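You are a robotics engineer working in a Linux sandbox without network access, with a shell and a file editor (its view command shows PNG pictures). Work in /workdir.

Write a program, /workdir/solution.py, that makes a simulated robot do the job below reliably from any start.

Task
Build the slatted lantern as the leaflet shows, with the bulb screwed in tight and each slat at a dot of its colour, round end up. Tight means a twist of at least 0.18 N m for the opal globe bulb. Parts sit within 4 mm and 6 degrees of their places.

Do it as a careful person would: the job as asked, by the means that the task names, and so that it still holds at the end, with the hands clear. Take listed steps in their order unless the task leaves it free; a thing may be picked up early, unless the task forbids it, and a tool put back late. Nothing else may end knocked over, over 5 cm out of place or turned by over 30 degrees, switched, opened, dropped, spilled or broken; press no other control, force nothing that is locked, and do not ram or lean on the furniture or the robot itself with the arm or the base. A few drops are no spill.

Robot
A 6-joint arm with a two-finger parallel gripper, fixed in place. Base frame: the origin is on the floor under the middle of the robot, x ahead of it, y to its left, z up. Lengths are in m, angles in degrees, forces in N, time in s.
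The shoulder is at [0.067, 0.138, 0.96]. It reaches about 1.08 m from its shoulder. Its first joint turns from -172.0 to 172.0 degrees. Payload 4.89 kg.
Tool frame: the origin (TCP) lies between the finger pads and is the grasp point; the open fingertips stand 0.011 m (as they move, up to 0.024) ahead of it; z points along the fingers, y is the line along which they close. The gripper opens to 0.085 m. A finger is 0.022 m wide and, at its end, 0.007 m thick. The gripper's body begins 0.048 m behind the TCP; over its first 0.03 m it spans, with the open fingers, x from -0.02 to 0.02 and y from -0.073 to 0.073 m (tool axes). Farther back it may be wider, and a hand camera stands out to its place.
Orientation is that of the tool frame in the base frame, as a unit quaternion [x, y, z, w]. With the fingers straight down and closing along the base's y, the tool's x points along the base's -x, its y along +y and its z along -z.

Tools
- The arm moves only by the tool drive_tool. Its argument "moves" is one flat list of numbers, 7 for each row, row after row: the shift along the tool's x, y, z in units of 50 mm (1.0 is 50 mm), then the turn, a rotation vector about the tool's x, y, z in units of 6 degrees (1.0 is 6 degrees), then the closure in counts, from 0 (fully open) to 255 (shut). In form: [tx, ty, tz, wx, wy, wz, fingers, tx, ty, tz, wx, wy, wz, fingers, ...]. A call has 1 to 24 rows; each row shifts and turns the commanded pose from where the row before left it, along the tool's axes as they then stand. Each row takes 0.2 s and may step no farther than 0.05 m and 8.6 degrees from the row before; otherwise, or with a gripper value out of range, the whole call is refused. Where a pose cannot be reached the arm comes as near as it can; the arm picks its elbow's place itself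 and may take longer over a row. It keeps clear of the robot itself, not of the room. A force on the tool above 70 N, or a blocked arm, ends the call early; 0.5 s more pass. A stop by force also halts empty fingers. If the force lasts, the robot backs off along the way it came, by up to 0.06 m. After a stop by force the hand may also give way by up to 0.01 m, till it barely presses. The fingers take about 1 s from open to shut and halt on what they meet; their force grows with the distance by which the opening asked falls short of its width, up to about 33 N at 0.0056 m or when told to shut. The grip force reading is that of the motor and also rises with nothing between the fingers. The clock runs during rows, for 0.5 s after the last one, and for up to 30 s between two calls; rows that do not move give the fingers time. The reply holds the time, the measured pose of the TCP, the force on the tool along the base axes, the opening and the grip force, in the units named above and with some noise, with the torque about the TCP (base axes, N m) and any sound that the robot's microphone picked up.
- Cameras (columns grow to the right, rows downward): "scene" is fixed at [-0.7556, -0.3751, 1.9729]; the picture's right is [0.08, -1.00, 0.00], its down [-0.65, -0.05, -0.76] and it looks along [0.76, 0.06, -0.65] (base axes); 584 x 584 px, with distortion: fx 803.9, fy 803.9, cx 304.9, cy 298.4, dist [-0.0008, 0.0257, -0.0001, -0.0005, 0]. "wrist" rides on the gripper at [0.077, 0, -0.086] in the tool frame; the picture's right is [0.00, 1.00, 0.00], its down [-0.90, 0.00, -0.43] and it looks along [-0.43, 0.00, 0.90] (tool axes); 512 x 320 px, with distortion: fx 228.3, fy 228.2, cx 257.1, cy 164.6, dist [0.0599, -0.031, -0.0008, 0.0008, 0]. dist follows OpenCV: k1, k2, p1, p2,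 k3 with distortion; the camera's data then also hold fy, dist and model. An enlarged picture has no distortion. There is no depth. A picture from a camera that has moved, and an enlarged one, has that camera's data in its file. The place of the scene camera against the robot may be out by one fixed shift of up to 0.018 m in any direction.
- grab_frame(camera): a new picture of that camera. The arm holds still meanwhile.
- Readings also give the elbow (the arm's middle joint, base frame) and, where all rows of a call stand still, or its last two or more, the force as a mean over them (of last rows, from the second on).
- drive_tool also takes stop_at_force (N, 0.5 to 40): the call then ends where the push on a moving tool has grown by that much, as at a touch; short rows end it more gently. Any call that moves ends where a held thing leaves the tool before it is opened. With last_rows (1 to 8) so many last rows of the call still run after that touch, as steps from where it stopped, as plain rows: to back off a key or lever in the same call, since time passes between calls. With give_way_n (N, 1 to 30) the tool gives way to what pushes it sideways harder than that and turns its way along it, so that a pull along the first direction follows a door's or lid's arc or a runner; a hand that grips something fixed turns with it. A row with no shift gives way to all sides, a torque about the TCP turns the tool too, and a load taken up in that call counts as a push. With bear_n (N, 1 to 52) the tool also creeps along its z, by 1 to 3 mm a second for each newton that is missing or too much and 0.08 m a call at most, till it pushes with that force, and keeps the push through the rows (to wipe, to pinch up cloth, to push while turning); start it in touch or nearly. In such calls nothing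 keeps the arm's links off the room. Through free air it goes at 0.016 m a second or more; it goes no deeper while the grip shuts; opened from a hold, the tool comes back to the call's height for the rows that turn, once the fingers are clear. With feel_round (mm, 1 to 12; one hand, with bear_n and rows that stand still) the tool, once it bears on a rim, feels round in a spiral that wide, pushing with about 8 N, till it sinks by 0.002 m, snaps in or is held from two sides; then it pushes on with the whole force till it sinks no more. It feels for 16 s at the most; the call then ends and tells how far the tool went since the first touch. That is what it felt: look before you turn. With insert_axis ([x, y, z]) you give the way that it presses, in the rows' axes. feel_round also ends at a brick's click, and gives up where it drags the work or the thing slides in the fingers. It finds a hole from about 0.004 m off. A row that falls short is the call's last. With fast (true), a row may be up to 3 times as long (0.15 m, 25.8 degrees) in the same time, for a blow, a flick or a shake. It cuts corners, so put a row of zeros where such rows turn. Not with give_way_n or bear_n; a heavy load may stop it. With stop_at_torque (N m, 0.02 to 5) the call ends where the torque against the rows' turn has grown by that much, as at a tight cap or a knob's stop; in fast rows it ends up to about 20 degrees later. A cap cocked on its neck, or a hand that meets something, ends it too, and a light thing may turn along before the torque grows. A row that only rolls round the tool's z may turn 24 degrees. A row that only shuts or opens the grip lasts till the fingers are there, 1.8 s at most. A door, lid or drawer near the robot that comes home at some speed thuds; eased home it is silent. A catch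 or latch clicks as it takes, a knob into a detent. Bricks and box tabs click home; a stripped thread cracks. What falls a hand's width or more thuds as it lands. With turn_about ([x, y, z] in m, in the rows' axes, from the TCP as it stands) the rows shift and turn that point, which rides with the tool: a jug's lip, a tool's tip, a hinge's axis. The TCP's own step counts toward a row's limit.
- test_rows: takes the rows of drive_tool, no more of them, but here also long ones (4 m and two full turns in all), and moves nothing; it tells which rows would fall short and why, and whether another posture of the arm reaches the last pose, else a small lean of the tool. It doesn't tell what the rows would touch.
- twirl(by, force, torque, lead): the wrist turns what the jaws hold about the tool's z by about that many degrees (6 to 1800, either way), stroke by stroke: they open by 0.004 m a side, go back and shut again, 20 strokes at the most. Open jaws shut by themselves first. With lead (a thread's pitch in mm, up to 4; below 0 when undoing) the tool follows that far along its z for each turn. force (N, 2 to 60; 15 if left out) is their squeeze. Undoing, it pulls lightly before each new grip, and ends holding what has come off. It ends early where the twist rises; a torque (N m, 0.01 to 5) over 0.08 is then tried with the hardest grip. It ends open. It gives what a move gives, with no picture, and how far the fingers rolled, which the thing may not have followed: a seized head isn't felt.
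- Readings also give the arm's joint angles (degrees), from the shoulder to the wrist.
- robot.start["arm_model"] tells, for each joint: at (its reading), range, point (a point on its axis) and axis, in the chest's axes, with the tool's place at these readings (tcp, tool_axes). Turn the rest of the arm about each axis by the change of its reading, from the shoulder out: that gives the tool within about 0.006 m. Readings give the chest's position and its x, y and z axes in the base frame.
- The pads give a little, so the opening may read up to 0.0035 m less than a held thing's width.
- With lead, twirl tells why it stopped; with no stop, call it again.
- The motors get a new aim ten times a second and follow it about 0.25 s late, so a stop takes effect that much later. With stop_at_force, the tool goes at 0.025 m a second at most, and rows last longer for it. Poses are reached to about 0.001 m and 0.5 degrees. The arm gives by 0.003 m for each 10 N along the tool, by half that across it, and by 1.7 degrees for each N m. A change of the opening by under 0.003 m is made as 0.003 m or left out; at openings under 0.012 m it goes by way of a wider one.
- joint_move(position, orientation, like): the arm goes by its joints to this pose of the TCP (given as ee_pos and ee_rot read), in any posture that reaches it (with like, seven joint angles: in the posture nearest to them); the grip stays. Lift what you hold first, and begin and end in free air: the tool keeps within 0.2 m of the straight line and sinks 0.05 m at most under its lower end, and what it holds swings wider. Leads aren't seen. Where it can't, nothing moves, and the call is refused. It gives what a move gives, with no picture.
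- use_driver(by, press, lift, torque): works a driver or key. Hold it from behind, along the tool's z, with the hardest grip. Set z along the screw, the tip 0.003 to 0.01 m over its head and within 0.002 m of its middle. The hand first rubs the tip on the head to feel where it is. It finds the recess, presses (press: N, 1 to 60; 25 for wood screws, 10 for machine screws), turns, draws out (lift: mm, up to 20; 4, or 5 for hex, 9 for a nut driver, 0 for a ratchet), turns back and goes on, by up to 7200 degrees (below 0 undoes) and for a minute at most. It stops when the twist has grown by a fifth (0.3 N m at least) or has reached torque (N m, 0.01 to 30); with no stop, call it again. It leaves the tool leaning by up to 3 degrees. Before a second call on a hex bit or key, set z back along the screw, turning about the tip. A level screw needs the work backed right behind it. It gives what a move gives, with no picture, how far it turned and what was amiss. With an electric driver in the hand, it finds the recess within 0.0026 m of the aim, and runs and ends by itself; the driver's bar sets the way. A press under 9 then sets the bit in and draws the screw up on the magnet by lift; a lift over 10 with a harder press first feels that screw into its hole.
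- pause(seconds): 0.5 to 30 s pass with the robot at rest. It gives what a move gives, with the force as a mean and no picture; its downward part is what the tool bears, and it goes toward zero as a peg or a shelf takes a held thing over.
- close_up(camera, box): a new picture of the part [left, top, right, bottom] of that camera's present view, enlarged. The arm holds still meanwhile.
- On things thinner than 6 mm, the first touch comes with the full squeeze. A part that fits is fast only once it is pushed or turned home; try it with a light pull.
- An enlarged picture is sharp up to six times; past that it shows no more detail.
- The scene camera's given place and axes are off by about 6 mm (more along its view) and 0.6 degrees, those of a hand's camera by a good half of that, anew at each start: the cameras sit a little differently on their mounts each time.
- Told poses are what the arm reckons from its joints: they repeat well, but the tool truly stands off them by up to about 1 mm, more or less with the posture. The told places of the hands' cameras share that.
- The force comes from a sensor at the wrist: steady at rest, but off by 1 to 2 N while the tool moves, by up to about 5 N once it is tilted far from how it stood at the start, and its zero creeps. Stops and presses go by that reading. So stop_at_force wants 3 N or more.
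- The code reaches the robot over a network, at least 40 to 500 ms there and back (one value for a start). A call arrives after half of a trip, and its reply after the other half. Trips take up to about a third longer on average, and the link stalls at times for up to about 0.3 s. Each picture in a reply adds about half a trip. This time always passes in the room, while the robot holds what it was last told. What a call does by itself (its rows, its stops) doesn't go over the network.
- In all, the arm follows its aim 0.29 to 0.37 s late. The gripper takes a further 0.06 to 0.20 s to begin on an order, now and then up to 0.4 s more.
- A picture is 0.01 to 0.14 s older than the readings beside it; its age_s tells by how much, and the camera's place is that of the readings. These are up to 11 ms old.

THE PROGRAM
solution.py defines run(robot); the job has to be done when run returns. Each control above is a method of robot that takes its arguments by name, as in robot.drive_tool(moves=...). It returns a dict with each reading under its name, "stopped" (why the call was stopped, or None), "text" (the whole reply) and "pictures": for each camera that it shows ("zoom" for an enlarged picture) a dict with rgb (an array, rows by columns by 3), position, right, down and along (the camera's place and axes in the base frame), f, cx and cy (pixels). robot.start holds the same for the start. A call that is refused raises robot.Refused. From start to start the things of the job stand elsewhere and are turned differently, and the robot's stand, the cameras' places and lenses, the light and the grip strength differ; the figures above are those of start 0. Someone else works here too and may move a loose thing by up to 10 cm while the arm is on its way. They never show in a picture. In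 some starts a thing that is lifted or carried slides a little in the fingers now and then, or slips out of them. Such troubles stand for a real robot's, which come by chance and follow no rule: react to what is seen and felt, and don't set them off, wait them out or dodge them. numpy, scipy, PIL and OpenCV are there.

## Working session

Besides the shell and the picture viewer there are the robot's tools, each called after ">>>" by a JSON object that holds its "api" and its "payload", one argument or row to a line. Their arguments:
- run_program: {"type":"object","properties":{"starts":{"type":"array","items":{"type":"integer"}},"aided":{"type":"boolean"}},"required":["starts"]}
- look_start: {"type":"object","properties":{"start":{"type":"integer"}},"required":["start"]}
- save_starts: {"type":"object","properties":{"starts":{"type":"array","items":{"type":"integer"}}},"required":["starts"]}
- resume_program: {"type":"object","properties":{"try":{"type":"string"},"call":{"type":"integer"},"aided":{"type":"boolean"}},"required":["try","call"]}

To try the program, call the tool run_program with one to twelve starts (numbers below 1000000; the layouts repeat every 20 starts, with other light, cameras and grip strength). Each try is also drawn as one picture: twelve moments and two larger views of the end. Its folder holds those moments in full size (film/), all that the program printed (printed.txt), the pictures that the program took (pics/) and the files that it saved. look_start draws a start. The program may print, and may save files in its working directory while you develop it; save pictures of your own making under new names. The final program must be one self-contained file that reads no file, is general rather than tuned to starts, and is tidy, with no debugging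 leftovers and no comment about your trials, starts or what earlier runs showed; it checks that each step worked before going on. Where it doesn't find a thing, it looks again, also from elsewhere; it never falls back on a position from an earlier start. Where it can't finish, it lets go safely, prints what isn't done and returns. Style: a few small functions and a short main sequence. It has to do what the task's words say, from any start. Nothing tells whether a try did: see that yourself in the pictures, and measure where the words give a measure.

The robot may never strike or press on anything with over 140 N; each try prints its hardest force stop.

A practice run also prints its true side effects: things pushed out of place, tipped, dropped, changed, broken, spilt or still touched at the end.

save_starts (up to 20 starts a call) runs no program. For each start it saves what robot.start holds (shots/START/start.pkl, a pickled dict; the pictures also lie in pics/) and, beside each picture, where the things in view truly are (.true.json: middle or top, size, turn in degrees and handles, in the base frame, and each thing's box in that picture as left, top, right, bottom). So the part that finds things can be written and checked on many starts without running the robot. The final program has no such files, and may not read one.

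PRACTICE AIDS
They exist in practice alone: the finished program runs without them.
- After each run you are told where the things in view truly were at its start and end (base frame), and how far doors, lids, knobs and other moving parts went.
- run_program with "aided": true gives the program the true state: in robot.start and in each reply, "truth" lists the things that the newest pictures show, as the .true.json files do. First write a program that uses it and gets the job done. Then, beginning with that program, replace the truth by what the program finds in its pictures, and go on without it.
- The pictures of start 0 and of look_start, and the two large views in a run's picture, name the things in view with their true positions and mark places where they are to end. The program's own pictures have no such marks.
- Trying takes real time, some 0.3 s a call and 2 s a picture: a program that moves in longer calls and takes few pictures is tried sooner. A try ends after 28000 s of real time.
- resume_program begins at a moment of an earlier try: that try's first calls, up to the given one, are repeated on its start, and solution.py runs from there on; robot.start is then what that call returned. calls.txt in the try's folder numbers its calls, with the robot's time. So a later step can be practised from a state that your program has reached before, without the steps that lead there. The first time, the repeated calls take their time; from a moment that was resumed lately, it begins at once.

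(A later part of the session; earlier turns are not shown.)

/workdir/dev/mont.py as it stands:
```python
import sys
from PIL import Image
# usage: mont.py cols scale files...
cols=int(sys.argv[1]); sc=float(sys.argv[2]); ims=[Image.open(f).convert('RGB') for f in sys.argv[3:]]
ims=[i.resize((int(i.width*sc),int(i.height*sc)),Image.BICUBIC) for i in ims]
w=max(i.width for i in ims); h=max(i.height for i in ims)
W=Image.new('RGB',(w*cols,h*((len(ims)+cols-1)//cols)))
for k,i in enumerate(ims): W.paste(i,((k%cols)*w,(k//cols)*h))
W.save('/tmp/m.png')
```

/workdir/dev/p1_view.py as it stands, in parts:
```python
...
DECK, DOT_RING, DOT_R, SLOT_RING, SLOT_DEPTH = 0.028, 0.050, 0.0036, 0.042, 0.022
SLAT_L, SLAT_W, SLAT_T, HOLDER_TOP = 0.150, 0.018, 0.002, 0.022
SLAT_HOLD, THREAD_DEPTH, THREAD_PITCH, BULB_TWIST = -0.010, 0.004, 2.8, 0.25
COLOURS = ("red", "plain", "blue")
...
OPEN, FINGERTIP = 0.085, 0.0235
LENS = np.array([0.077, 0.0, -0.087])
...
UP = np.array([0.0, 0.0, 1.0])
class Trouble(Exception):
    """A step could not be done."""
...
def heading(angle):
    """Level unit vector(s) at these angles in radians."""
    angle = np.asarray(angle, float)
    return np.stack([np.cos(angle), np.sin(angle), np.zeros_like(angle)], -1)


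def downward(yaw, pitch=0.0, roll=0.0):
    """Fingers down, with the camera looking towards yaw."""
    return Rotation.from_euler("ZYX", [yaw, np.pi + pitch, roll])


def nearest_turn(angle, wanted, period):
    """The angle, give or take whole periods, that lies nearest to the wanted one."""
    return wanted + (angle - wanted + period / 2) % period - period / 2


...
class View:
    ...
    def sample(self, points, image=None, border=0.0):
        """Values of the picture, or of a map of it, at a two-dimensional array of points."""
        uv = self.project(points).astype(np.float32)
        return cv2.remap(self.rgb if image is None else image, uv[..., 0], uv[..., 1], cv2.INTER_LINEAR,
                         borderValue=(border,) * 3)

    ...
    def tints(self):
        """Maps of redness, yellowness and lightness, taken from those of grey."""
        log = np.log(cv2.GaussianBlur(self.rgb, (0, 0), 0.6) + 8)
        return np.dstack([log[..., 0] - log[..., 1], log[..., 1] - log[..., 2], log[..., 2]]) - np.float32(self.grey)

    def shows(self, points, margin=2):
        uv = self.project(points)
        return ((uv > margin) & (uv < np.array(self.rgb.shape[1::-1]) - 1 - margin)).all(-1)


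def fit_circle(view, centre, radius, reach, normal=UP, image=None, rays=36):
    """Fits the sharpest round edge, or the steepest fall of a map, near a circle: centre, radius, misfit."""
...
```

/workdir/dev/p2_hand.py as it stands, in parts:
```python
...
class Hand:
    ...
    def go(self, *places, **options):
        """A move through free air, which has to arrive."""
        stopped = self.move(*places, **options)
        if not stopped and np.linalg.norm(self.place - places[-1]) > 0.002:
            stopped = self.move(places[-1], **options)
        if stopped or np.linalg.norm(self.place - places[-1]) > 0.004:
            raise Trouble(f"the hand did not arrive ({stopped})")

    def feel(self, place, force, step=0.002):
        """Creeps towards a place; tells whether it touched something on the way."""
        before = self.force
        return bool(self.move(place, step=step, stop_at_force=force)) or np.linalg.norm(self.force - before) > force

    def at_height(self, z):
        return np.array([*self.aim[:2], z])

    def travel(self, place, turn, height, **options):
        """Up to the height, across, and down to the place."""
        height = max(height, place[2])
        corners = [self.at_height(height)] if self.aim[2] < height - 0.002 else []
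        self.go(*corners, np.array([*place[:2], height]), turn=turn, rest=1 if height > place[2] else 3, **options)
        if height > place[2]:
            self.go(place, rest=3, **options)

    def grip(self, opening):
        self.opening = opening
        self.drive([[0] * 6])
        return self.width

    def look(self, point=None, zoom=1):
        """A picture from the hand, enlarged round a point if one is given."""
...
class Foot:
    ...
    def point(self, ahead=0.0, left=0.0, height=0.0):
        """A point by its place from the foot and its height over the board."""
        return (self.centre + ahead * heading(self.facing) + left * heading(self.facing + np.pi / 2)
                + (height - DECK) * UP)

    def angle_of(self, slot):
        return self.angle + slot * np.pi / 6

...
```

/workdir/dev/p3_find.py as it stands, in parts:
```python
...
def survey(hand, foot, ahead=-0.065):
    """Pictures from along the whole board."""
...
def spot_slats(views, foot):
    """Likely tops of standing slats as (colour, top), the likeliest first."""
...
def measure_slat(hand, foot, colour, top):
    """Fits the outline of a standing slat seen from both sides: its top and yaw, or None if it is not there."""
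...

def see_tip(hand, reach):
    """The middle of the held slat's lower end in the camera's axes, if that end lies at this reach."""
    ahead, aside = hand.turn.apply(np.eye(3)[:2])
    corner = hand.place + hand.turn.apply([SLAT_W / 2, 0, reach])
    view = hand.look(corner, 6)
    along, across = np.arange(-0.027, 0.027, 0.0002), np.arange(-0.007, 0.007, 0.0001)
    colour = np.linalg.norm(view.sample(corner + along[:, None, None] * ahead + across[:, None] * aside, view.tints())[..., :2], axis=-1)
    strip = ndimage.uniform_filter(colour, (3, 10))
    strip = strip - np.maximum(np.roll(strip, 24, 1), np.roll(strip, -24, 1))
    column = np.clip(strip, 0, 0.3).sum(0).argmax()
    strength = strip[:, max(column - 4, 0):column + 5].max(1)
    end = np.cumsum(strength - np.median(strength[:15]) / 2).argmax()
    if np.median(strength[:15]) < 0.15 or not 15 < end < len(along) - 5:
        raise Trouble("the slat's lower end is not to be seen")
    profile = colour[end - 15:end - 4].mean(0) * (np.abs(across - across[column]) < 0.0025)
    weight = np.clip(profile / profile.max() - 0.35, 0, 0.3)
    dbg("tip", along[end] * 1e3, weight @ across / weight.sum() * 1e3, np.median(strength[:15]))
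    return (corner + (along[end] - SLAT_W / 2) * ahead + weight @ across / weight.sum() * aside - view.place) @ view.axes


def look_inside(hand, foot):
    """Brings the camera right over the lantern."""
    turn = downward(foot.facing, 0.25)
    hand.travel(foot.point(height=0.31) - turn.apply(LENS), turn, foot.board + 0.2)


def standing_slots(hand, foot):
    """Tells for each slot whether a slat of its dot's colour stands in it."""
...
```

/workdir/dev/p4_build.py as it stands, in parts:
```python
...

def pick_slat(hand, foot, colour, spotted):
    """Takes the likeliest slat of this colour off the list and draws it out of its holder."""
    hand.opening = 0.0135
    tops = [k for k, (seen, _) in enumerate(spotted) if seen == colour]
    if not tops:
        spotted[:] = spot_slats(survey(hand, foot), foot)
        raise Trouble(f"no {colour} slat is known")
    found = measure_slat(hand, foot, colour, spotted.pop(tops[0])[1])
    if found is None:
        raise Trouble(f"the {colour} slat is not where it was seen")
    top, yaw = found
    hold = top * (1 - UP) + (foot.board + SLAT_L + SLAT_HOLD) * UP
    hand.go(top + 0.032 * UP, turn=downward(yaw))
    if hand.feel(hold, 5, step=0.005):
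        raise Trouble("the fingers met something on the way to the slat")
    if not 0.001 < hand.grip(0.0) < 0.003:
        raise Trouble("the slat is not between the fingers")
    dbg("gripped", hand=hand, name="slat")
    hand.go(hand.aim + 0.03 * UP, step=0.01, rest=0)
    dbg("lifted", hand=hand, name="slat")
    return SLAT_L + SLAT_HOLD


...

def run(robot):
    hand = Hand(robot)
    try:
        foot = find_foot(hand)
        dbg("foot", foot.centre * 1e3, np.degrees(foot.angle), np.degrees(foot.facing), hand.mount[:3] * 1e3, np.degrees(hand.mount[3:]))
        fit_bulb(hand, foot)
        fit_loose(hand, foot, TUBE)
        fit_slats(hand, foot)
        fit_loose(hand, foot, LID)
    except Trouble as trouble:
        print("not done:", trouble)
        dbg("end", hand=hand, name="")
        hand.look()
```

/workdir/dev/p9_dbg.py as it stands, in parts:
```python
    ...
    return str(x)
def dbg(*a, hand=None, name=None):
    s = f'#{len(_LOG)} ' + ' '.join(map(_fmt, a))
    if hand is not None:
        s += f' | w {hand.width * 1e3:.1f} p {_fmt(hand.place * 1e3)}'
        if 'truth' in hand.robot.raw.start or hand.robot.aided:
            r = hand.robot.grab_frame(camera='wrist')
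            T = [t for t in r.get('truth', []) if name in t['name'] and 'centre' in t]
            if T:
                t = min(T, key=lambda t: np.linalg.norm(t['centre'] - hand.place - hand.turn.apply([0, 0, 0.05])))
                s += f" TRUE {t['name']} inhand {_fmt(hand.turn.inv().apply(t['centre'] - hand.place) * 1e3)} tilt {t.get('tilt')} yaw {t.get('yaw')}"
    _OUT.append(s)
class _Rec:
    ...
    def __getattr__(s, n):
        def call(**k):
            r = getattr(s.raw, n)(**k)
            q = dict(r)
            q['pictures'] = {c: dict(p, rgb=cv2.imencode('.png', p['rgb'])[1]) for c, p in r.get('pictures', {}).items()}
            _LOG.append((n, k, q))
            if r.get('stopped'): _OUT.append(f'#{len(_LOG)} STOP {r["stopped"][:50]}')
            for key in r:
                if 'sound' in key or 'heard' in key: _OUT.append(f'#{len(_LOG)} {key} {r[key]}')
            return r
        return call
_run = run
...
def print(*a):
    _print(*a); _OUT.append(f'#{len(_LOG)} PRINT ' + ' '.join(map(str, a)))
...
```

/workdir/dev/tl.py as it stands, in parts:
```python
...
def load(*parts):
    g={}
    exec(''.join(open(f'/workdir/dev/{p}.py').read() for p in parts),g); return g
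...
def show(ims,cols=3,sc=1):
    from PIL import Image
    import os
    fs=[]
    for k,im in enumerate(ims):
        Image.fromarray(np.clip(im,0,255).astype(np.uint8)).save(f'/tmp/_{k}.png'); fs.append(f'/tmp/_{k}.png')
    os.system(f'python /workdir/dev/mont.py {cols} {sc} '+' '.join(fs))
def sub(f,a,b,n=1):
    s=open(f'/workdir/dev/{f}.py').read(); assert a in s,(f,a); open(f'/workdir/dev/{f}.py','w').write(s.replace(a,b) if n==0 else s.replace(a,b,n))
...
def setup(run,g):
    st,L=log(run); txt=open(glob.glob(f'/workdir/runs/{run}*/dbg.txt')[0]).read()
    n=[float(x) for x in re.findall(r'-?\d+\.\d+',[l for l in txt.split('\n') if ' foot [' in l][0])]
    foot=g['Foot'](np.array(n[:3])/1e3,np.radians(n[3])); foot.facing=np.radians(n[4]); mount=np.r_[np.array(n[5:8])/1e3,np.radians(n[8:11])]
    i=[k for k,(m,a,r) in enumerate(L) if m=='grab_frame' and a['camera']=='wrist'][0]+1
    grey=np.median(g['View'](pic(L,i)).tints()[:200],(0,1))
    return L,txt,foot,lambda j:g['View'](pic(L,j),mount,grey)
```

View /tmp/m.png

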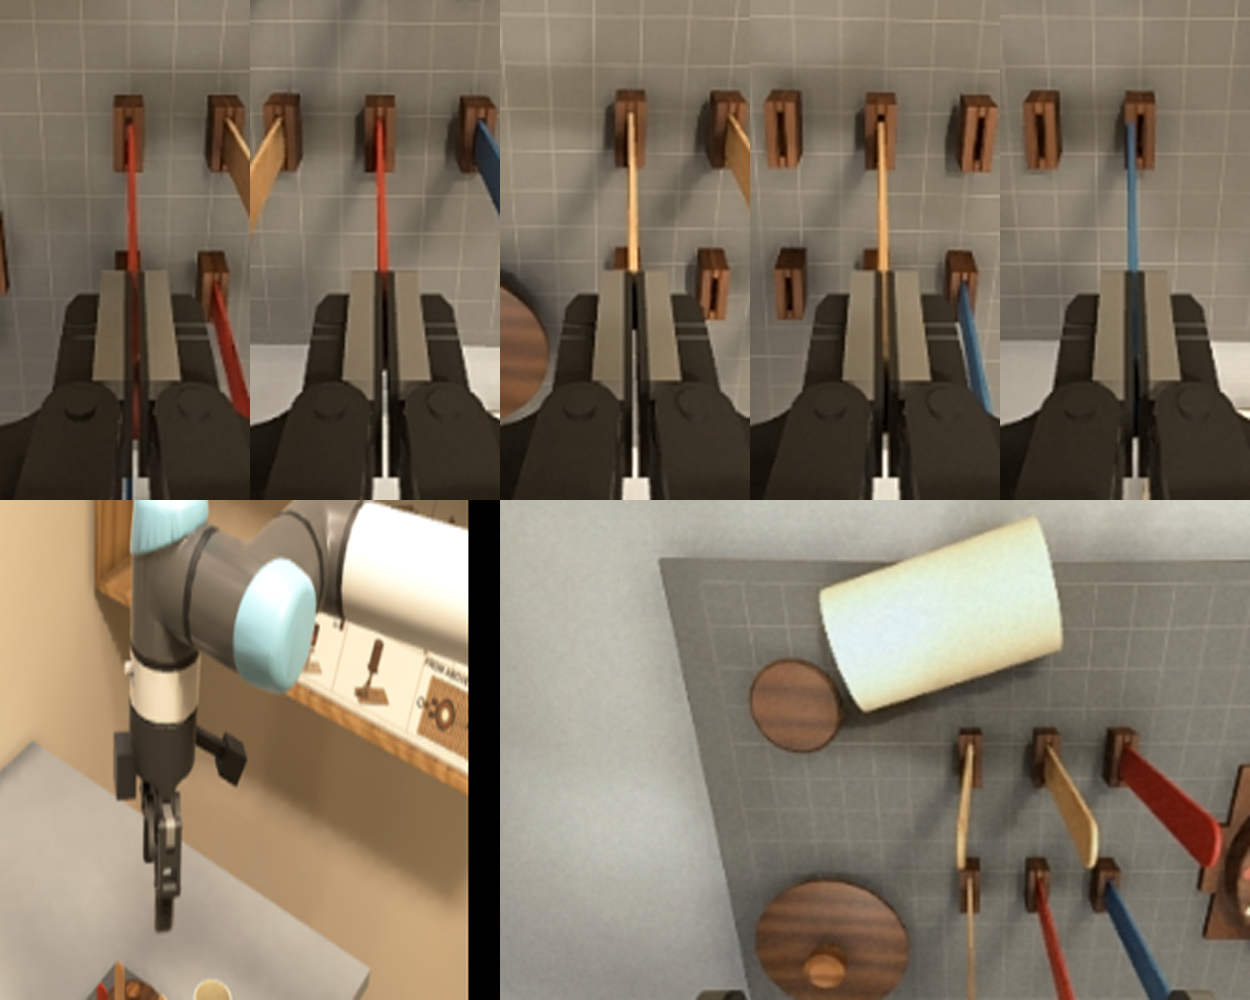

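```bash
cd /workdir; cp -r dev /tmp/dev_018; cat > /tmp/e.py <<'E'
from tl import *
s=open('/workdir/dev/p3_find.py').read()
a=s.index('def see_tip'); b=s.index('def look_inside')
s=s[:a]+'''def see_tip(hand, reach):
    """The middle of the held slat's lower end in tool axes, if that end lies at this reach."""
    ahead, aside = hand.turn.apply(np.eye(3)[:2])
    corner = hand.place + hand.turn.apply([SLAT_W / 2, 0, reach])
    view = hand.look(corner, 6)
    along, across = np.arange(-0.027, 0.027, 0.0002), np.arange(-0.009, 0.009, 0.0001)
    colour = np.linalg.norm(view.sample(corner + along[:, None, None] * ahead + across[:, None] * aside, view.tints())[..., :2], axis=-1)
    strip = ndimage.uniform_filter(colour, (3, 10))
    strip = strip - np.maximum(np.roll(strip, 24, 1), np.roll(strip, -24, 1))
    column = np.clip(strip[:100], 0, 0.3).sum(0).argmax()
    strength = strip[:, max(column - 6, 0):column + 7].max(1)
    end = np.cumsum(strength - np.median(strength[:15]) / 2).argmax()
    if np.median(strength[:15]) < 0.15 or not 15 < end < len(along) - 5:
        raise Trouble("the slat's lower end is not to be seen")
    profile = colour[end - 15:end - 4].mean(0) * (np.abs(across - across[column]) < 0.0025)
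    weight = np.clip(profile / profile.max() - 0.35, 0, 0.3)
    dbg("tip", reach * 1e3, along[end] * 1e3, weight @ across / weight.sum() * 1e3, np.median(strength[:15]))
    return np.array([along[end], weight @ across / weight.sum(), reach])


def see_reach(hand, reach):
    """How far the held slat reaches now: a slide in the fingers shifts its end in the picture."""
    slide = see_tip(hand, reach)[0] * (reach - LENS[2]) / (LENS[0] - SLAT_W / 2)
    return min(reach + slide * 1.3, SLAT_L + FINGERTIP) if slide > 0.003 else reach


'''+s[b:]
open('/workdir/dev/p3_find.py','w').write(s)
s=open('/workdir/dev/p4_build.py').read()
a=s.index('def pick_slat'); b=s.index('def run(')
s=s[:a]+'''def draw_slat(hand, foot, colour, top):
    """Draws a slat out of its holder; returns how far it reaches from the TCP."""
    hand.opening = 0.0135
    found = measure_slat(hand, foot, colour, top)
    if found is None:
        raise Trouble(f"the {colour} slat is not where it was seen")
    top, yaw = found
    hand.go(top + 0.032 * UP, turn=downward(yaw))
    if hand.feel(top * (1 - UP) + (foot.board + SLAT_L + SLAT_HOLD) * UP, 5, step=0.005):
        raise Trouble("the fingers met something on the way to the slat")
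    if not 0.001 < hand.grip(0.0) < 0.003:
        raise Trouble("the slat is not between the fingers")
    dbg("gripped", hand=hand, name="slat")
    hand.go(hand.aim + 0.03 * UP, step=0.01, rest=0)
    return SLAT_L + SLAT_HOLD


def aim_tip(hand, foot, slot, tip):
    """Steers the slat's lower end over the slot, going by the slot's own dot."""
    outward = heading(foot.angle_of(slot))
    steps = np.array([[x, y, 0] for x in range(-12, 13) for y in range(-12, 13)]) / 1e3
    for _ in range(4):
        view = hand.look(foot.slot(slot, DOT_RING), 6)
        dot, radius, misfit = fit_circle(view, foot.slot(slot, DOT_RING), DOT_R, 0.0022)
        left = (dot - (DOT_RING - SLOT_RING) * outward - hand.place - hand.turn.apply(tip)) * (1 - UP)
        dbg("aim", (dot - foot.slot(slot, DOT_RING))[:2] * 1e3, radius * 1e3, misfit * 1e3, left @ outward * 1e3, np.cross(outward, left)[2] * 1e3)
        if misfit > 0.0002 or abs(radius - DOT_R) > 0.0004:
            raise Trouble("the slot's dot is not to be seen")
        if abs(left @ outward) < 0.0006 and np.linalg.norm(left) < 0.0009:
            return
        rest = left - steps
        hand.go(hand.aim + steps[(np.linalg.norm(rest, axis=1) + np.abs(rest @ outward)).argmin()], rest=4)


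def insert_slat(hand, foot, slot, reach):
    """Brings the held slat in from outside the ring and lowers it into the slot."""
    turn = downward(nearest_turn(foot.angle_of(slot) + np.pi / 2, foot.facing, np.pi))
    dbg("carry")
    hand.travel(foot.slot(slot, 0.09) + (reach + 0.02) * UP, turn, foot.board + SLAT_L + reach + 0.025)
    dbg("held", hand=hand, name="slat")
    reach = see_reach(hand, reach)
    for _ in range(4):
        hand.go(hand.at_height(foot.centre[2] + reach + 0.02), foot.slot(slot, 0.09) + (reach + 0.02) * UP, step=0.015, turn=turn, rest=3)
        tip = see_tip(hand, reach)
        hand.go(foot.slot(slot) + (reach + 0.02) * UP - turn.apply(tip) * (1 - UP), step=0.015, rest=0)
        if not hand.feel(hand.at_height(foot.centre[2] + reach + 0.005), 5, step=0.005):
            aim_tip(hand, foot, slot, tip)
            hand.feel(hand.at_height(foot.centre[2] + reach - 0.014), 6)
        depth = foot.centre[2] + reach - hand.place[2]
        dbg("inserted", depth * 1e3, hand.force, hand=hand, name="slat")
        if depth > 0.011:
            hand.grip(0.0085)
            hand.go(hand.at_height(foot.board + 0.2), step=0.02, rest=0)
            return
        reach -= depth
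    raise Trouble("the slat does not go into its slot")


def fit_slats(hand, foot):
    spotted = spot_slats(survey(hand, foot), foot)
    for colour in COLOURS:
        for slot in [k for k in range(12) if foot.colours[k] == colour]:
            dbg("SLOT", slot, colour)
            try:
                tops = [k for k, (seen, _) in enumerate(spotted) if seen == colour]
                top = spotted.pop(min(tops, key=lambda k: np.linalg.norm(spotted[k][1] - foot.slot(slot))))[1]
                insert_slat(hand, foot, slot, draw_slat(hand, foot, colour, top))
            except Trouble as t:
                dbg("LOST", t, hand=hand, name="slat")
                hand.grip(0.012)
                hand.go(hand.at_height(foot.board + 0.22))
                dbg("survey1"); survey(hand, foot); dbg("survey2"); survey(hand, foot, 0.06)
            if not standing_slots(hand, foot)[slot]:
                dbg("NOT STANDING")


'''+s[b:]
open('/workdir/dev/p4_build.py','w').write(s)
sub('p9_dbg','''        def call(**k):
            r = getattr(s.raw, n)(**k)
''','''        def call(**k):
            drop = n == 'drive_tool' and _ARM[0]
            if drop:
                _ARM[0] = False
                m = np.array(k['moves']).reshape(-1, 7); row = _RNG.integers(2, len(m) - 1)
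                m = m[:row + 3]; m[row:, 6] = np.maximum(m[row:, 6] - 40, 0); k['moves'] = [float(x) for x in m.ravel()]
            r = getattr(s.raw, n)(**k)
            if drop:
                r = dict(r, stopped=f'TEST drop row {row}: the held thing left the tool', gripper_width=0.0)
''')
sub('p9_dbg','''def dbg(*a, hand=None, name=None):
''','''_ARM, _RNG = [False], np.random.default_rng()
DROP = DROP_RATE
def dbg(*a, hand=None, name=None):
    if a[0] == 'carry':
        _ARM[0] = _RNG.random() < DROP
''')
E
/tmp/py /tmp/e.py; cat > dev/mk.sh <<'E'
cd /workdir; cat dev/p1_view.py dev/p2_hand.py dev/p3_find.py $(ls dev/p3b_*.py 2>/dev/null) dev/p4_build.py $2 dev/p9_dbg.py | sed "s/DROP_RATE/${1:-0}/" > solution.py; python -m py_compile solution.py
E
sh dev/mk.sh 0.3
```

```text
(no output)
```

>>> {"api": "run_program", "payload": {
  "starts": [0,2,3,5,13,15],
  "aided": true
}}

```text
start 0: the program ran to its end; ended at 972 s after 497 calls; force stops 0; side effects: sl slat3 on the floor; picture: runs/020_start0/film.png
truly, at the start (base frame, m): diffuser tube middle [0.236, -0.491, 0.809], turned -135.0 degrees; red slat middle [0.651, -0.224, 0.834], turned -45.0 degrees; plain slat middle [0.352, -0.411, 0.834], turned -45.0 degrees; blue slat middle [0.622, -0.254, 0.834], turned -45.0 degrees; red slat middle [0.381, -0.381, 0.834], turned -45.0 degrees; plain slat middle [0.322, -0.44, 0.834], turned -45.0 degrees; blue slat middle [0.681, -0.194, 0.834], turned -45.0 degrees; red slat middle [0.565, -0.197, 0.834], turned -45.0 degrees; plain slat middle [0.378, -0.497, 0.834], turned -45.0 degrees; blue slat middle [0.438, -0.437, 0.834], turned -45.0 degrees; red slat middle [0.408, -0.467, 0.834], turned -45.0 degrees; plain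 slat middle [0.595, -0.167, 0.834], turned -45.0 degrees; blue slat middle [0.625, -0.138, 0.834], turned -45.0 degrees; lantern lid middle [0.344, -0.588, 0.782], turned -135.0 degrees; opal globe bulb middle [0.713, -0.099, 0.791], turned -135.0 degrees
truly, at the end (base frame, m): diffuser tube middle [0.518, -0.335, 0.835], turned -135.0 degrees; red slat middle [0.587, -0.299, 0.824], turned -84.0 degrees; plain slat middle [0.478, -0.325, 0.84], turned -103.0 degrees; blue slat middle [0.702, -0.223, 0.761], turned -59.0 degrees; plain slat middle [0.322, -0.44, 0.834], turned -45.0 degrees; blue slat middle [0.479, -0.348, 0.84], turned -73.0 degrees; red slat middle [0.546, -0.304, 0.84], turned -44.0 degrees; plain slat middle [0.509, -0.376, 0.84], turned -14.0 degrees; blue slat middle [0.507, -0.295, 0.84], turned 16.0 degrees; red slat middle [0.49, -0.366, 0.84], turned -44.0 degrees; plain slat middle [0.624, -0.232, 0.76], turned -138.0 degrees; lantern lid middle [0.517, -0.335, 0.924], turned -135.0 degrees; lantern foot middle [0.519, -0.335, 0.791], turned -134.0 degrees; grey craft board middle [0.512, -0.328, 0.76], turned -135.0 degrees; slatted lantern leaflet middle [0.776, -0.52, 0.873], turned -142.0 degrees

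start 2: the program ran to its end; ended at 635 s after 451 calls; force stops 0; side effects: sl slat3 on the floor; picture: runs/020_start2/film.png
truly, at the start (base frame, m): diffuser tube middle [0.272, -0.455, 0.809], turned -135.0 degrees; red slat middle [0.687, -0.188, 0.834], turned -45.0 degrees; plain slat middle [0.387, -0.375, 0.834], turned -45.0 degrees; blue slat middle [0.657, -0.218, 0.834], turned -45.0 degrees; red slat middle [0.417, -0.345, 0.834], turned -45.0 degrees; plain slat middle [0.357, -0.405, 0.834], turned -45.0 degrees; blue slat middle [0.717, -0.159, 0.834], turned -45.0 degrees; red slat middle [0.601, -0.162, 0.834], turned -45.0 degrees; plain slat middle [0.414, -0.461, 0.834], turned -45.0 degrees; blue slat middle [0.473, -0.402, 0.834], turned -45.0 degrees; red slat middle [0.444, -0.432, 0.834], turned -45.0 degrees; plain slat middle [0.63, -0.132, 0.834], turned -45.0 degrees; blue slat middle [0.66, -0.102, 0.834], turned -45.0 degrees; lantern lid middle [0.379, -0.553, 0.782], turned -135.0 degrees; opal globe bulb middle [0.748, -0.063, 0.791], turned -135.0 degrees; lantern foot middle [0.554, -0.3, 0.791], turned -135.0 degrees
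truly, at the end (base frame, m): diffuser tube middle [0.554, -0.299, 0.835], turned -135.0 degrees; red slat middle [0.585, -0.329, 0.84], turned -134.0 degrees; plain slat middle [0.514, -0.29, 0.84], turned -103.0 degrees; blue slat middle [0.599, -0.212, 0.76], turned 54.0 degrees; plain slat middle [0.595, -0.31, 0.84], turned -103.0 degrees; blue slat middle [0.514, -0.312, 0.84], turned -74.0 degrees; red slat middle [0.583, -0.269, 0.84], turned -44.0 degrees; blue slat middle [0.543, -0.26, 0.84], turned 17.0 degrees; red slat middle [0.525, -0.33, 0.84], turned -43.0 degrees; plain slat middle [0.564, -0.259, 0.84], turned -14.0 degrees; lantern lid middle [0.555, -0.3, 0.924], turned -135.0 degrees; lantern foot middle [0.554, -0.3, 0.791], turned -134.0 degrees; grey craft board middle [0.547, -0.293, 0.76], turned -135.0 degrees; slatted lantern leaflet middle [0.82, -0.513, 0.873], turned -129.0 degrees

start 3: the program ran to its end; ended at 677 s after 453 calls; force stops 0; side effects: sl slat3 on the floor; picture: runs/020_start3/film.png
truly, at the start (base frame, m): diffuser tube middle [0.378, -0.42, 0.809], turned -135.0 degrees; red slat middle [0.793, -0.153, 0.834], turned -45.0 degrees; plain slat middle [0.493, -0.34, 0.834], turned -45.0 degrees; blue slat middle [0.763, -0.183, 0.834], turned -45.0 degrees; red slat middle [0.523, -0.31, 0.834], turned -45.0 degrees; plain slat middle [0.463, -0.37, 0.834], turned -45.0 degrees; blue slat middle [0.823, -0.123, 0.834], turned -45.0 degrees; red slat middle [0.707, -0.126, 0.834], turned -45.0 degrees; plain slat middle [0.52, -0.426, 0.834], turned -45.0 degrees; blue slat middle [0.579, -0.367, 0.834], turned -45.0 degrees; red slat middle [0.55, -0.396, 0.834], turned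 -45.0 degrees; plain slat middle [0.736, -0.097, 0.834], turned -45.0 degrees; blue slat middle [0.766, -0.067, 0.834], turned -45.0 degrees; lantern lid middle [0.485, -0.518, 0.782], turned -135.0 degrees; opal globe bulb middle [0.855, -0.028, 0.791], turned -135.0 degrees
truly, at the end (base frame, m): diffuser tube middle [0.66, -0.264, 0.835], turned -135.0 degrees; red slat middle [0.691, -0.293, 0.84], turned -134.0 degrees; plain slat middle [0.62, -0.255, 0.84], turned -104.0 degrees; blue slat middle [0.701, -0.253, 0.84], turned -73.0 degrees; red slat middle [0.38, -0.055, 0.001], turned 63.0 degrees; plain slat middle [0.701, -0.274, 0.84], turned -103.0 degrees; blue slat middle [0.875, -0.07, 0.771], turned -44.0 degrees; red slat middle [0.734, -0.051, 0.773], turned -24.0 degrees; plain slat middle [0.651, -0.305, 0.84], turned -14.0 degrees; blue slat middle [0.648, -0.224, 0.84], turned 17.0 degrees; red slat middle [0.631, -0.295, 0.84], turned -44.0 degrees; plain slat middle [0.738, -0.095, 0.834], turned -45.0 degrees; blue slat middle [0.672, -0.305, 0.84], turned 16.0 degrees; lantern lid middle [0.558, -0.483, 0.782], turned -136.0 degrees; opal globe bulb middle [0.661, -0.264, 0.835], turned 49.0 degrees; lantern foot middle [0.66, -0.264, 0.791], turned -134.0 degrees
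not done: the lid is not where it was seen

start 5: the program ran to its end; ended at 803 s after 501 calls; force stops 0; side effects: sl slat6 on the floor; picture: runs/020_start5/film.png
truly, at the start (base frame, m): diffuser tube middle [0.342, -0.597, 0.809], turned -135.0 degrees; red slat middle [0.758, -0.33, 0.834], turned -45.0 degrees; plain slat middle [0.458, -0.517, 0.834], turned -45.0 degrees; blue slat middle [0.728, -0.36, 0.834], turned -45.0 degrees; red slat middle [0.487, -0.487, 0.834], turned -45.0 degrees; plain slat middle [0.428, -0.546, 0.834], turned -45.0 degrees; blue slat middle [0.787, -0.3, 0.834], turned -45.0 degrees; red slat middle [0.671, -0.303, 0.834], turned -45.0 degrees; plain slat middle [0.485, -0.603, 0.834], turned -45.0 degrees; blue slat middle [0.544, -0.544, 0.834], turned -45.0 degrees; red slat middle [0.514, -0.573, 0.834], turned -45.0 degrees; plain slat middle [0.701, -0.273, 0.834], turned -45.0 degrees; blue slat middle [0.731, -0.244, 0.834], turned -45.0 degrees; lantern lid middle [0.45, -0.694, 0.782], turned -135.0 degrees; opal globe bulb middle [0.819, -0.205, 0.791], turned -135.0 degrees; lantern foot middle [0.625, -0.441, 0.791], turned -135.0 degrees
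truly, at the end (base frame, m): diffuser tube middle [0.624, -0.441, 0.835], turned -135.0 degrees; red slat middle [0.656, -0.47, 0.84], turned -133.0 degrees; plain slat middle [0.584, -0.431, 0.84], turned -104.0 degrees; blue slat middle [0.806, -0.339, 0.771], turned -69.0 degrees; red slat middle [0.595, -0.412, 0.84], turned -134.0 degrees; plain slat middle [0.774, -0.451, 0.76], turned -77.0 degrees; plain slat middle [0.378, -0.615, 0.76], turned -54.0 degrees; blue slat middle [0.545, -0.542, 0.834], turned -45.0 degrees; red slat middle [0.538, -0.547, 0.833], turned -48.0 degrees; plain slat middle [0.635, -0.401, 0.84], turned -14.0 degrees; lantern lid middle [0.624, -0.443, 0.924], turned -135.0 degrees; lantern foot middle [0.625, -0.441, 0.791], turned -134.0 degrees; grey craft board middle [0.618, -0.434, 0.76], turned -135.0 degrees; slatted lantern leaflet middle [0.833, -0.672, 0.873], turned -122.0 degrees

start 13: the program ran to its end; ended at 182 s after 79 calls; force stops 0; side effects: sl tube is still touched; picture: runs/020_start13/film.png
truly, at the start (base frame, m): diffuser tube middle [0.378, -0.42, 0.809], turned -135.0 degrees; red slat middle [0.793, -0.153, 0.834], turned -45.0 degrees; plain slat middle [0.493, -0.34, 0.834], turned -45.0 degrees; blue slat middle [0.763, -0.183, 0.834], turned -45.0 degrees; red slat middle [0.523, -0.31, 0.834], turned -45.0 degrees; plain slat middle [0.463, -0.37, 0.834], turned -45.0 degrees; blue slat middle [0.823, -0.123, 0.834], turned -45.0 degrees; red slat middle [0.707, -0.126, 0.834], turned -45.0 degrees; plain slat middle [0.52, -0.426, 0.834], turned -45.0 degrees; blue slat middle [0.579, -0.367, 0.834], turned -45.0 degrees; red slat middle [0.55, -0.396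, 0.834], turned -45.0 degrees; plain slat middle [0.736, -0.097, 0.834], turned -45.0 degrees; blue slat middle [0.766, -0.067, 0.834], turned -45.0 degrees; lantern lid middle [0.485, -0.518, 0.782], turned -135.0 degrees; opal globe bulb middle [0.855, -0.028, 0.791], turned -135.0 degrees
truly, at the end (base frame, m): diffuser tube middle [0.66, -0.264, 0.835], turned -135.0 degrees; red slat middle [0.793, -0.153, 0.834], turned -45.0 degrees; plain slat middle [0.493, -0.34, 0.834], turned -45.0 degrees; blue slat middle [0.763, -0.183, 0.834], turned -45.0 degrees; red slat middle [0.523, -0.31, 0.834], turned -45.0 degrees; plain slat middle [0.463, -0.37, 0.834], turned -45.0 degrees; blue slat middle [0.822, -0.124, 0.834], turned -45.0 degrees; red slat middle [0.706, -0.127, 0.834], turned -45.0 degrees; plain slat middle [0.52, -0.426, 0.834], turned -45.0 degrees; blue slat middle [0.579, -0.367, 0.834], turned -45.0 degrees; red slat middle [0.549, -0.397, 0.834], turned -45.0 degrees; plain slat middle [0.736, -0.097, 0.834], turned -45.0 degrees; blue slat middle [0.766, -0.067, 0.834], turned -45.0 degrees; lantern lid middle [0.485, -0.518, 0.782], turned -135.0 degrees; opal globe bulb middle [0.661, -0.264, 0.835], turned 50.0 degrees; lantern foot middle [0.66, -0.264, 0.791], turned -133.0 degrees
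not done: the tube did not go into its seat

start 15: the program ran to its end; ended at 732 s after 458 calls; force stops 0; side effects: none; picture: runs/020_start15/film.png
truly, at the start (base frame, m): diffuser tube middle [0.413, -0.455, 0.809], turned -135.0 degrees; red slat middle [0.828, -0.189, 0.834], turned -45.0 degrees; plain slat middle [0.528, -0.375, 0.834], turned -45.0 degrees; blue slat middle [0.799, -0.218, 0.834], turned -45.0 degrees; red slat middle [0.558, -0.346, 0.834], turned -45.0 degrees; plain slat middle [0.499, -0.405, 0.834], turned -45.0 degrees; blue slat middle [0.858, -0.159, 0.834], turned -45.0 degrees; red slat middle [0.742, -0.162, 0.834], turned -45.0 degrees; plain slat middle [0.555, -0.462, 0.834], turned -45.0 degrees; blue slat middle [0.615, -0.402, 0.834], turned -45.0 degrees; red slat middle [0.585, -0.432, 0.834], turned -45.0 degrees; plain slat middle [0.772, -0.132, 0.834], turned -45.0 degrees; blue slat middle [0.801, -0.102, 0.834], turned -45.0 degrees; lantern lid middle [0.52, -0.553, 0.782], turned -135.0 degrees; opal globe bulb middle [0.89, -0.063, 0.791], turned -135.0 degrees; lantern foot middle [0.696, -0.3, 0.791], turned -135.0 degrees
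truly, at the end (base frame, m): diffuser tube middle [0.696, -0.299, 0.835], turned -135.0 degrees; plain slat middle [0.655, -0.29, 0.84], turned -103.0 degrees; blue slat middle [0.731, -0.209, 0.764], turned 107.0 degrees; red slat middle [0.665, -0.271, 0.84], turned -134.0 degrees; plain slat middle [0.736, -0.31, 0.84], turned -104.0 degrees; blue slat middle [0.655, -0.312, 0.84], turned -74.0 degrees; red slat middle [0.725, -0.269, 0.84], turned -44.0 degrees; blue slat middle [0.616, -0.401, 0.834], turned -45.0 degrees; red slat middle [0.674, -0.42, 0.76], turned 109.0 degrees; plain slat middle [0.706, -0.259, 0.84], turned -14.0 degrees; lantern lid middle [0.697, -0.299, 0.924], turned -135.0 degrees; opal globe bulb middle [0.696, -0.3, 0.835], turned 52.0 degrees; lantern foot middle [0.696, -0.3, 0.791], turned -134.0 degrees; grey craft board middle [0.689, -0.293, 0.76], turned -135.0 degrees; slatted lantern leaflet middle [1.001, -0.454, 0.873], turned -122.0 degrees
```

```bash
cd /workdir; for s in 0 2 3 5 13 15; do echo "== $s"; grep -E "SLOT|LOST|left the|heard|NOT|PRINT|set " runs/020_start$s/dbg.txt | sed -E 's/the hand did not arrive \(//; s/: the held thing left the tool//; s/TRUE.*//' | grep -v "STOP TEST" | awk '/SLOT/{s=$0; next} {if(s)print s; s=""; print "   " $0}' | cut -c1-130; done; /tmp/py - <<'E'
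from tl import *
from PIL import Image
ims=[np.array(Image.open(f'/workdir/runs/020_start{s}/film.png').convert('RGB'))[600:1000,120:520] for s in (0,2,3,5,15)]
show(ims,3,1)
E
```

```text
== 0
   #43 set True [-0.11 -0.90 0.59] | w 33.6 p [519.70 -337.20 858.70] 
   #76 set True [-0.12 -1.07 1.46] | w 56.3 p [519.50 -337.30 876.50] 
#118 SLOT 4 red
   #128 heard thud
   #128 LOST TEST drop row 13) | w 0.0 p [454.00 -273.90 1072.90] 
   #130 heard thud
   #157 NOT STANDING
#181 SLOT 10 red
   #191 heard thud
   #191 LOST TEST drop row 9) | w 0.0 p [607.10 -340.20 1073.00] 
   #220 NOT STANDING
#220 SLOT 2 plain
   #230 LOST TEST drop row 2) | w 0.0 p [577.30 -195.60 1073.00] 
   #259 NOT STANDING
#311 SLOT 11 plain
   #321 LOST TEST drop row 2) | w 0.0 p [358.30 -430.70 1072.70] 
   #350 NOT STANDING
#350 SLOT 0 blue
   #360 LOST TEST drop row 2) | w 0.0 p [614.60 -283.50 1072.70] 
   #390 NOT STANDING
#442 SLOT 9 blue
   #493 set True [-0.92 -0.47 1.06] | w 24.1 p [518.70 -336.70 949.60] 
== 2
   #43 set True [-0.18 -0.95 -0.46] | w 33.6 p [554.40 -299.60 857.40] 
   #76 set True [-0.67 0.21 0.60] | w 56.4 p [553.90 -298.50 875.50] 
#118 SLOT 4 red
   #128 heard thud
   #128 LOST TEST drop row 13) | w 0.0 p [489.00 -236.70 1072.90] 
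   #130 heard thud, thud
   #157 NOT STANDING
#305 SLOT 0 blue
   #315 heard thud
   #315 LOST TEST drop row 4) | w 0.0 p [640.80 -273.00 1072.80] 
   #344 NOT STANDING
#394 SLOT 9 blue
   #447 set True [-0.17 -0.89 -0.50] | w 23.6 p [554.40 -299.60 947.90] 
== 3
   #43 set True [0.29 0.27 1.52] | w 33.6 p [660.10 -265.00 859.60] 
   #76 set True [0.06 0.29 1.35] | w 56.5 p [660.00 -264.90 876.70] 
#92 SLOT 1 red
   #102 LOST TEST drop row 3) | w 0.0 p [720.90 -199.90 1073.00] 
   #131 NOT STANDING
#131 SLOT 4 red
   #141 heard thud
   #141 LOST TEST drop row 14) | w 0.0 p [595.40 -203.00 1074.00] 
   #143 heard thud, thud
   #170 NOT STANDING
#218 SLOT 2 plain
   #222 LOST the plain slat is not where it was seen | w 14.1 p [689.00 -137.60 958.40] 
   #251 NOT STANDING
#373 SLOT 6 blue
   #383 heard thud
   #383 LOST TEST drop row 2) | w 0.0 p [789.90 -144.50 1072.70] 
   #412 NOT STANDING
#412 SLOT 9 blue
   #451 PRINT not done: the lid is not where it was seen
== 5
   #43 set True [0.23 -0.12 0.97] | w 33.6 p [625.20 -442.80 858.70] 
   #76 set True [-0.46 0.22 0.27] | w 56.4 p [624.40 -442.40 874.90] 
#92 SLOT 1 red
   #102 heard thud
   #102 LOST TEST drop row 3) | w 0.0 p [686.20 -377.10 1072.80] 
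   #104 heard thud, thud
   #131 NOT STANDING
#155 SLOT 7 red
   #165 heard thud
   #165 LOST TEST drop row 5) | w 0.0 p [563.40 -507.90 1071.20] 
   #194 NOT STANDING
#272 SLOT 8 plain
   #282 heard thud
   #282 LOST TEST drop row 2) | w 0.0 p [513.30 -586.50 1071.00] 
   #311 NOT STANDING
#311 SLOT 11 plain
   #321 heard thud
   #321 LOST TEST drop row 11) | w 0.0 p [713.20 -463.40 1071.80] 
   #350 NOT STANDING
#350 SLOT 0 blue
   #360 heard thud
   #360 LOST TEST drop row 4) | w 0.0 p [711.30 -416.40 1071.80] 
   #389 NOT STANDING
#389 SLOT 3 blue
   #393 LOST the blue slat is not where it was seen | w 12.7 p [502.30 -588.80 958.00] 
   #422 NOT STANDING
#448 SLOT 9 blue
   #497 set True [0.14 -1.08 -0.53] | w 23.6 p [625.00 -443.70 947.60] 
== 13
   #43 set True [0.39 -0.58 -0.05] | w 33.6 p [661.60 -263.90 858.00] 
   #76 set True [0.10 -0.21 4.69] | w 56.4 p [661.00 -263.70 879.80] 
   #77 PRINT not done: the tube did not go into its seat
== 15
   #43 set True [0.06 -0.52 0.08] | w 33.5 p [695.30 -299.30 858.20] 
   #76 set True [0.83 -0.28 0.58] | w 56.5 p [696.20 -299.10 875.30] 
#144 SLOT 7 red
   #154 heard thud
   #154 LOST TEST drop row 4) | w 0.0 p [633.50 -363.40 1072.60] 
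   #183 NOT STANDING
#309 SLOT 0 blue
   #319 heard thud
   #319 LOST TEST drop row 4) | w 0.0 p [781.30 -272.50 1072.10] 
   #348 NOT STANDING
#348 SLOT 3 blue
   #352 LOST the blue slat is not where it was seen | w 12.7 p [572.70 -444.30 957.00] 
   #381 NOT STANDING
#405 SLOT 9 blue
   #454 set True [0.83 0.62 0.18] | w 23.5 p [696.20 -298.20 948.40] 
```

View /tmp/m.png

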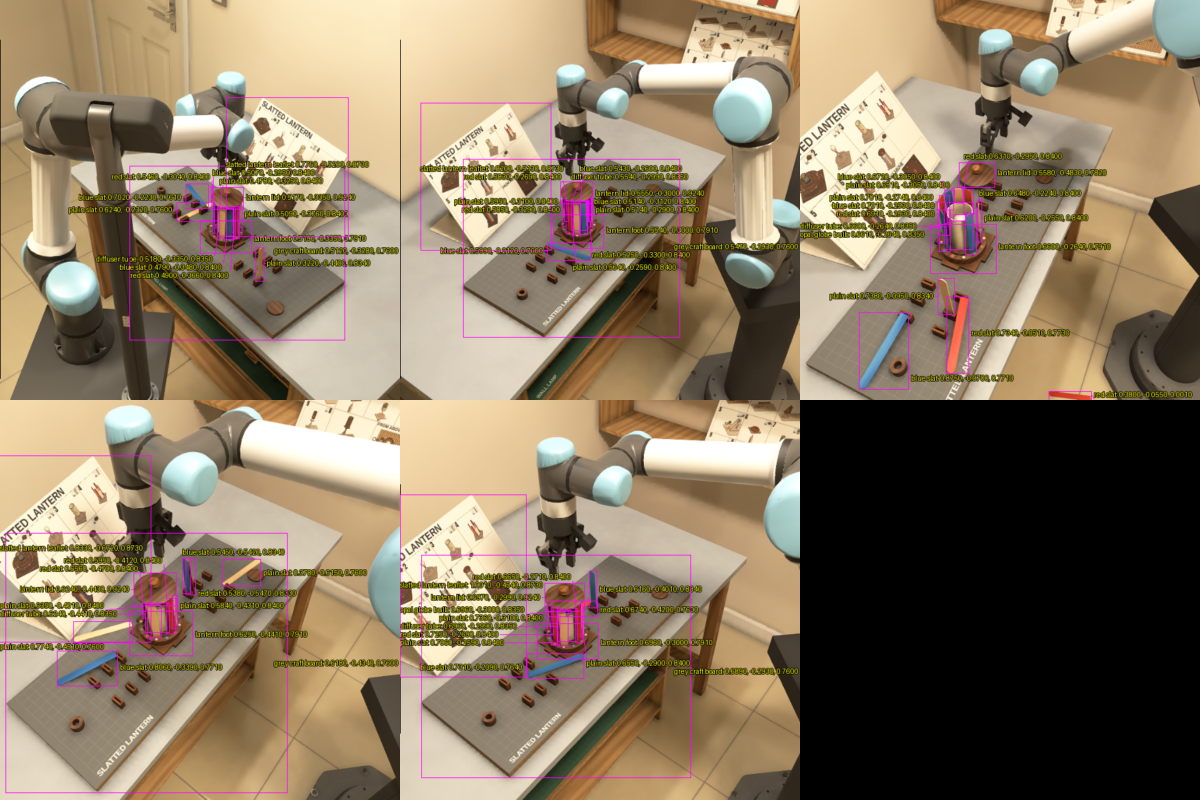

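```bash
cd /workdir; grep -E "survey" runs/020_start{0,5}/dbg.txt | tr '\n' ' '; cat > /tmp/a.py <<'E'
from tl import *
g=load('p1_view','p2_hand','p3_find')
ims=[]
for run,js in (('020_start5',(327,331,339,343)),('020_start0',(366,378))):
    L,txt,foot,view=setup(run,g)
    for j in js:
        while not L[j-1][2]['pictures'] or L[j-1][0]!='grab_frame': j+=1
        v=view(j); ims+= [v.rgb, g['slat_colours'](v)*255]
show(ims,4,0.75)
E
/tmp/py /tmp/a.py
```

```text
runs/020_start0/dbg.txt:#131 survey1 runs/020_start0/dbg.txt:#143 survey2 runs/020_start0/dbg.txt:#194 survey1 runs/020_start0/dbg.txt:#206 survey2 runs/020_start0/dbg.txt:#233 survey1 runs/020_start0/dbg.txt:#245 survey2 runs/020_start0/dbg.txt:#324 survey1 runs/020_start0/dbg.txt:#336 survey2 runs/020_start0/dbg.txt:#363 survey1 runs/020_start0/dbg.txt:#375 survey2 runs/020_start5/dbg.txt:#105 survey1 runs/020_start5/dbg.txt:#117 survey2 runs/020_start5/dbg.txt:#168 survey1 runs/020_start5/dbg.txt:#180 survey2 runs/020_start5/dbg.txt:#285 survey1 runs/020_start5/dbg.txt:#297 survey2 runs/020_start5/dbg.txt:#324 survey1 runs/020_start5/dbg.txt:#336 survey2 runs/020_start5/dbg.txt:#363 survey1 runs/020_start5/dbg.txt:#375 survey2 runs/020_start5/dbg.txt:#396 survey1 runs/020_start5/dbg.txt:#408 survey2 
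```

View /tmp/m.png

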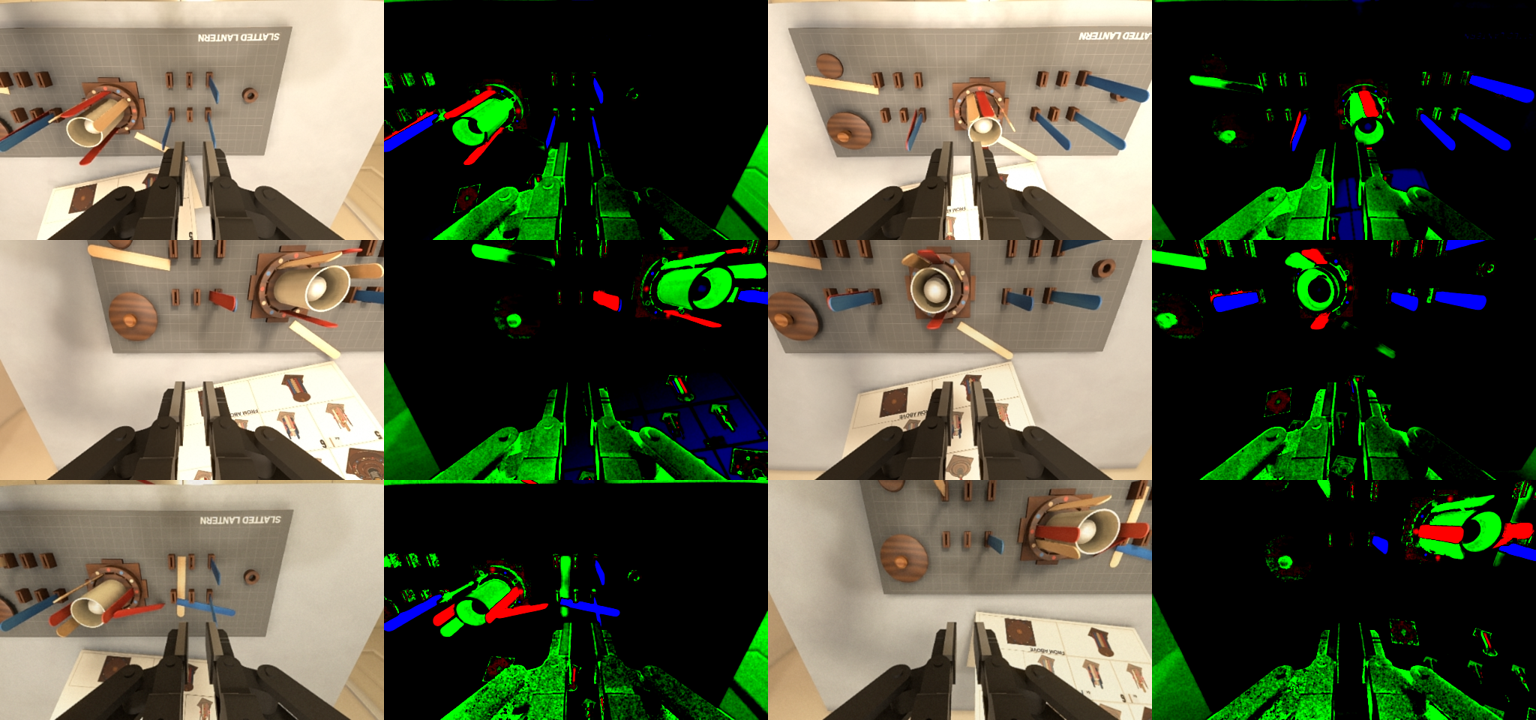

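```bash
cd /workdir; cat > /tmp/a.py <<'E'
from tl import *
g=load('p1_view','p2_hand','p3_find')
ims=[]
for run,js,c in (('020_start5',(328,332,340,344),[0.774,-0.451,0.76]),('020_start0',(366,368,380),[0.624,-0.232,0.76])):
    L,txt,foot,view=setup(run,g)
    for j in js:
        while not L[j-1][2]['pictures'] or L[j-1][0]!='grab_frame': j+=1
        v=view(j); t=v.tints()
        out=[]
        for name,p in (('slat',np.array(c)),('board',foot.point(-0.11,0.0,0)),('table',foot.point(0.14,-0.15,-0.012))):
            P=p+np.zeros((1,1,3)); out.append(f"{name} {v.sample(P)[0,0].round()} {v.sample(P,t)[0,0]}" if v.shows(p) else '')
        print(run,j,' | '.join(out))
        if j in(328,340,344,366): ims+=[np.dstack([(t[...,0]+.1)*500]*3),np.dstack([(t[...,1]+.1)*500]*3),np.dstack([(t[...,2]+1)*120]*3)]
    print(v.grey)
show(ims,3,0.8)
E
/tmp/py /tmp/a.py
```

```text
020_start5 328 slat [ 93.  94. 105.] [-0.09 -0.21 -0.15] | board [169. 152. 130.] [0.   0.   0.04] | table [141. 128. 111.] [-0.01 -0.01 -0.11]
020_start5 332 slat [255. 255. 228.] [-0.1  -0.03  0.57] | board [180. 162. 138.] [0.   0.01 0.09] | table [152. 139. 121.] [-0.01 -0.01 -0.05]
020_start5 340 slat [254. 254. 209.] [-0.1   0.04  0.5 ] |  | table [146. 130. 110.] [ 0.01  0.02 -0.12]
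020_start5 344 slat [246. 232. 183.] [-0.04  0.08  0.37] |  | table [133. 119. 102.] [ 0.    0.   -0.18]
[0.1  0.14 4.89]
020_start0 367 slat [236. 200. 138.] [0.08 0.21 0.26] | board [143. 131. 112.] [ 0.   -0.    0.07] | table [116. 108.  92.] [-0.01 -0.   -0.11]
020_start0 369 slat [245. 207. 142.] [0.09 0.21 0.29] | board [140. 127. 107.] [0.01 0.01 0.03] | table [117. 107.  93.] [ 0.   -0.02 -0.1 ]
020_start0 381 slat [226. 182. 122.] [0.13 0.23 0.15] |  | table [116. 106.  87.] [ 0.01  0.03 -0.16]
[0.08 0.15 4.72]
```

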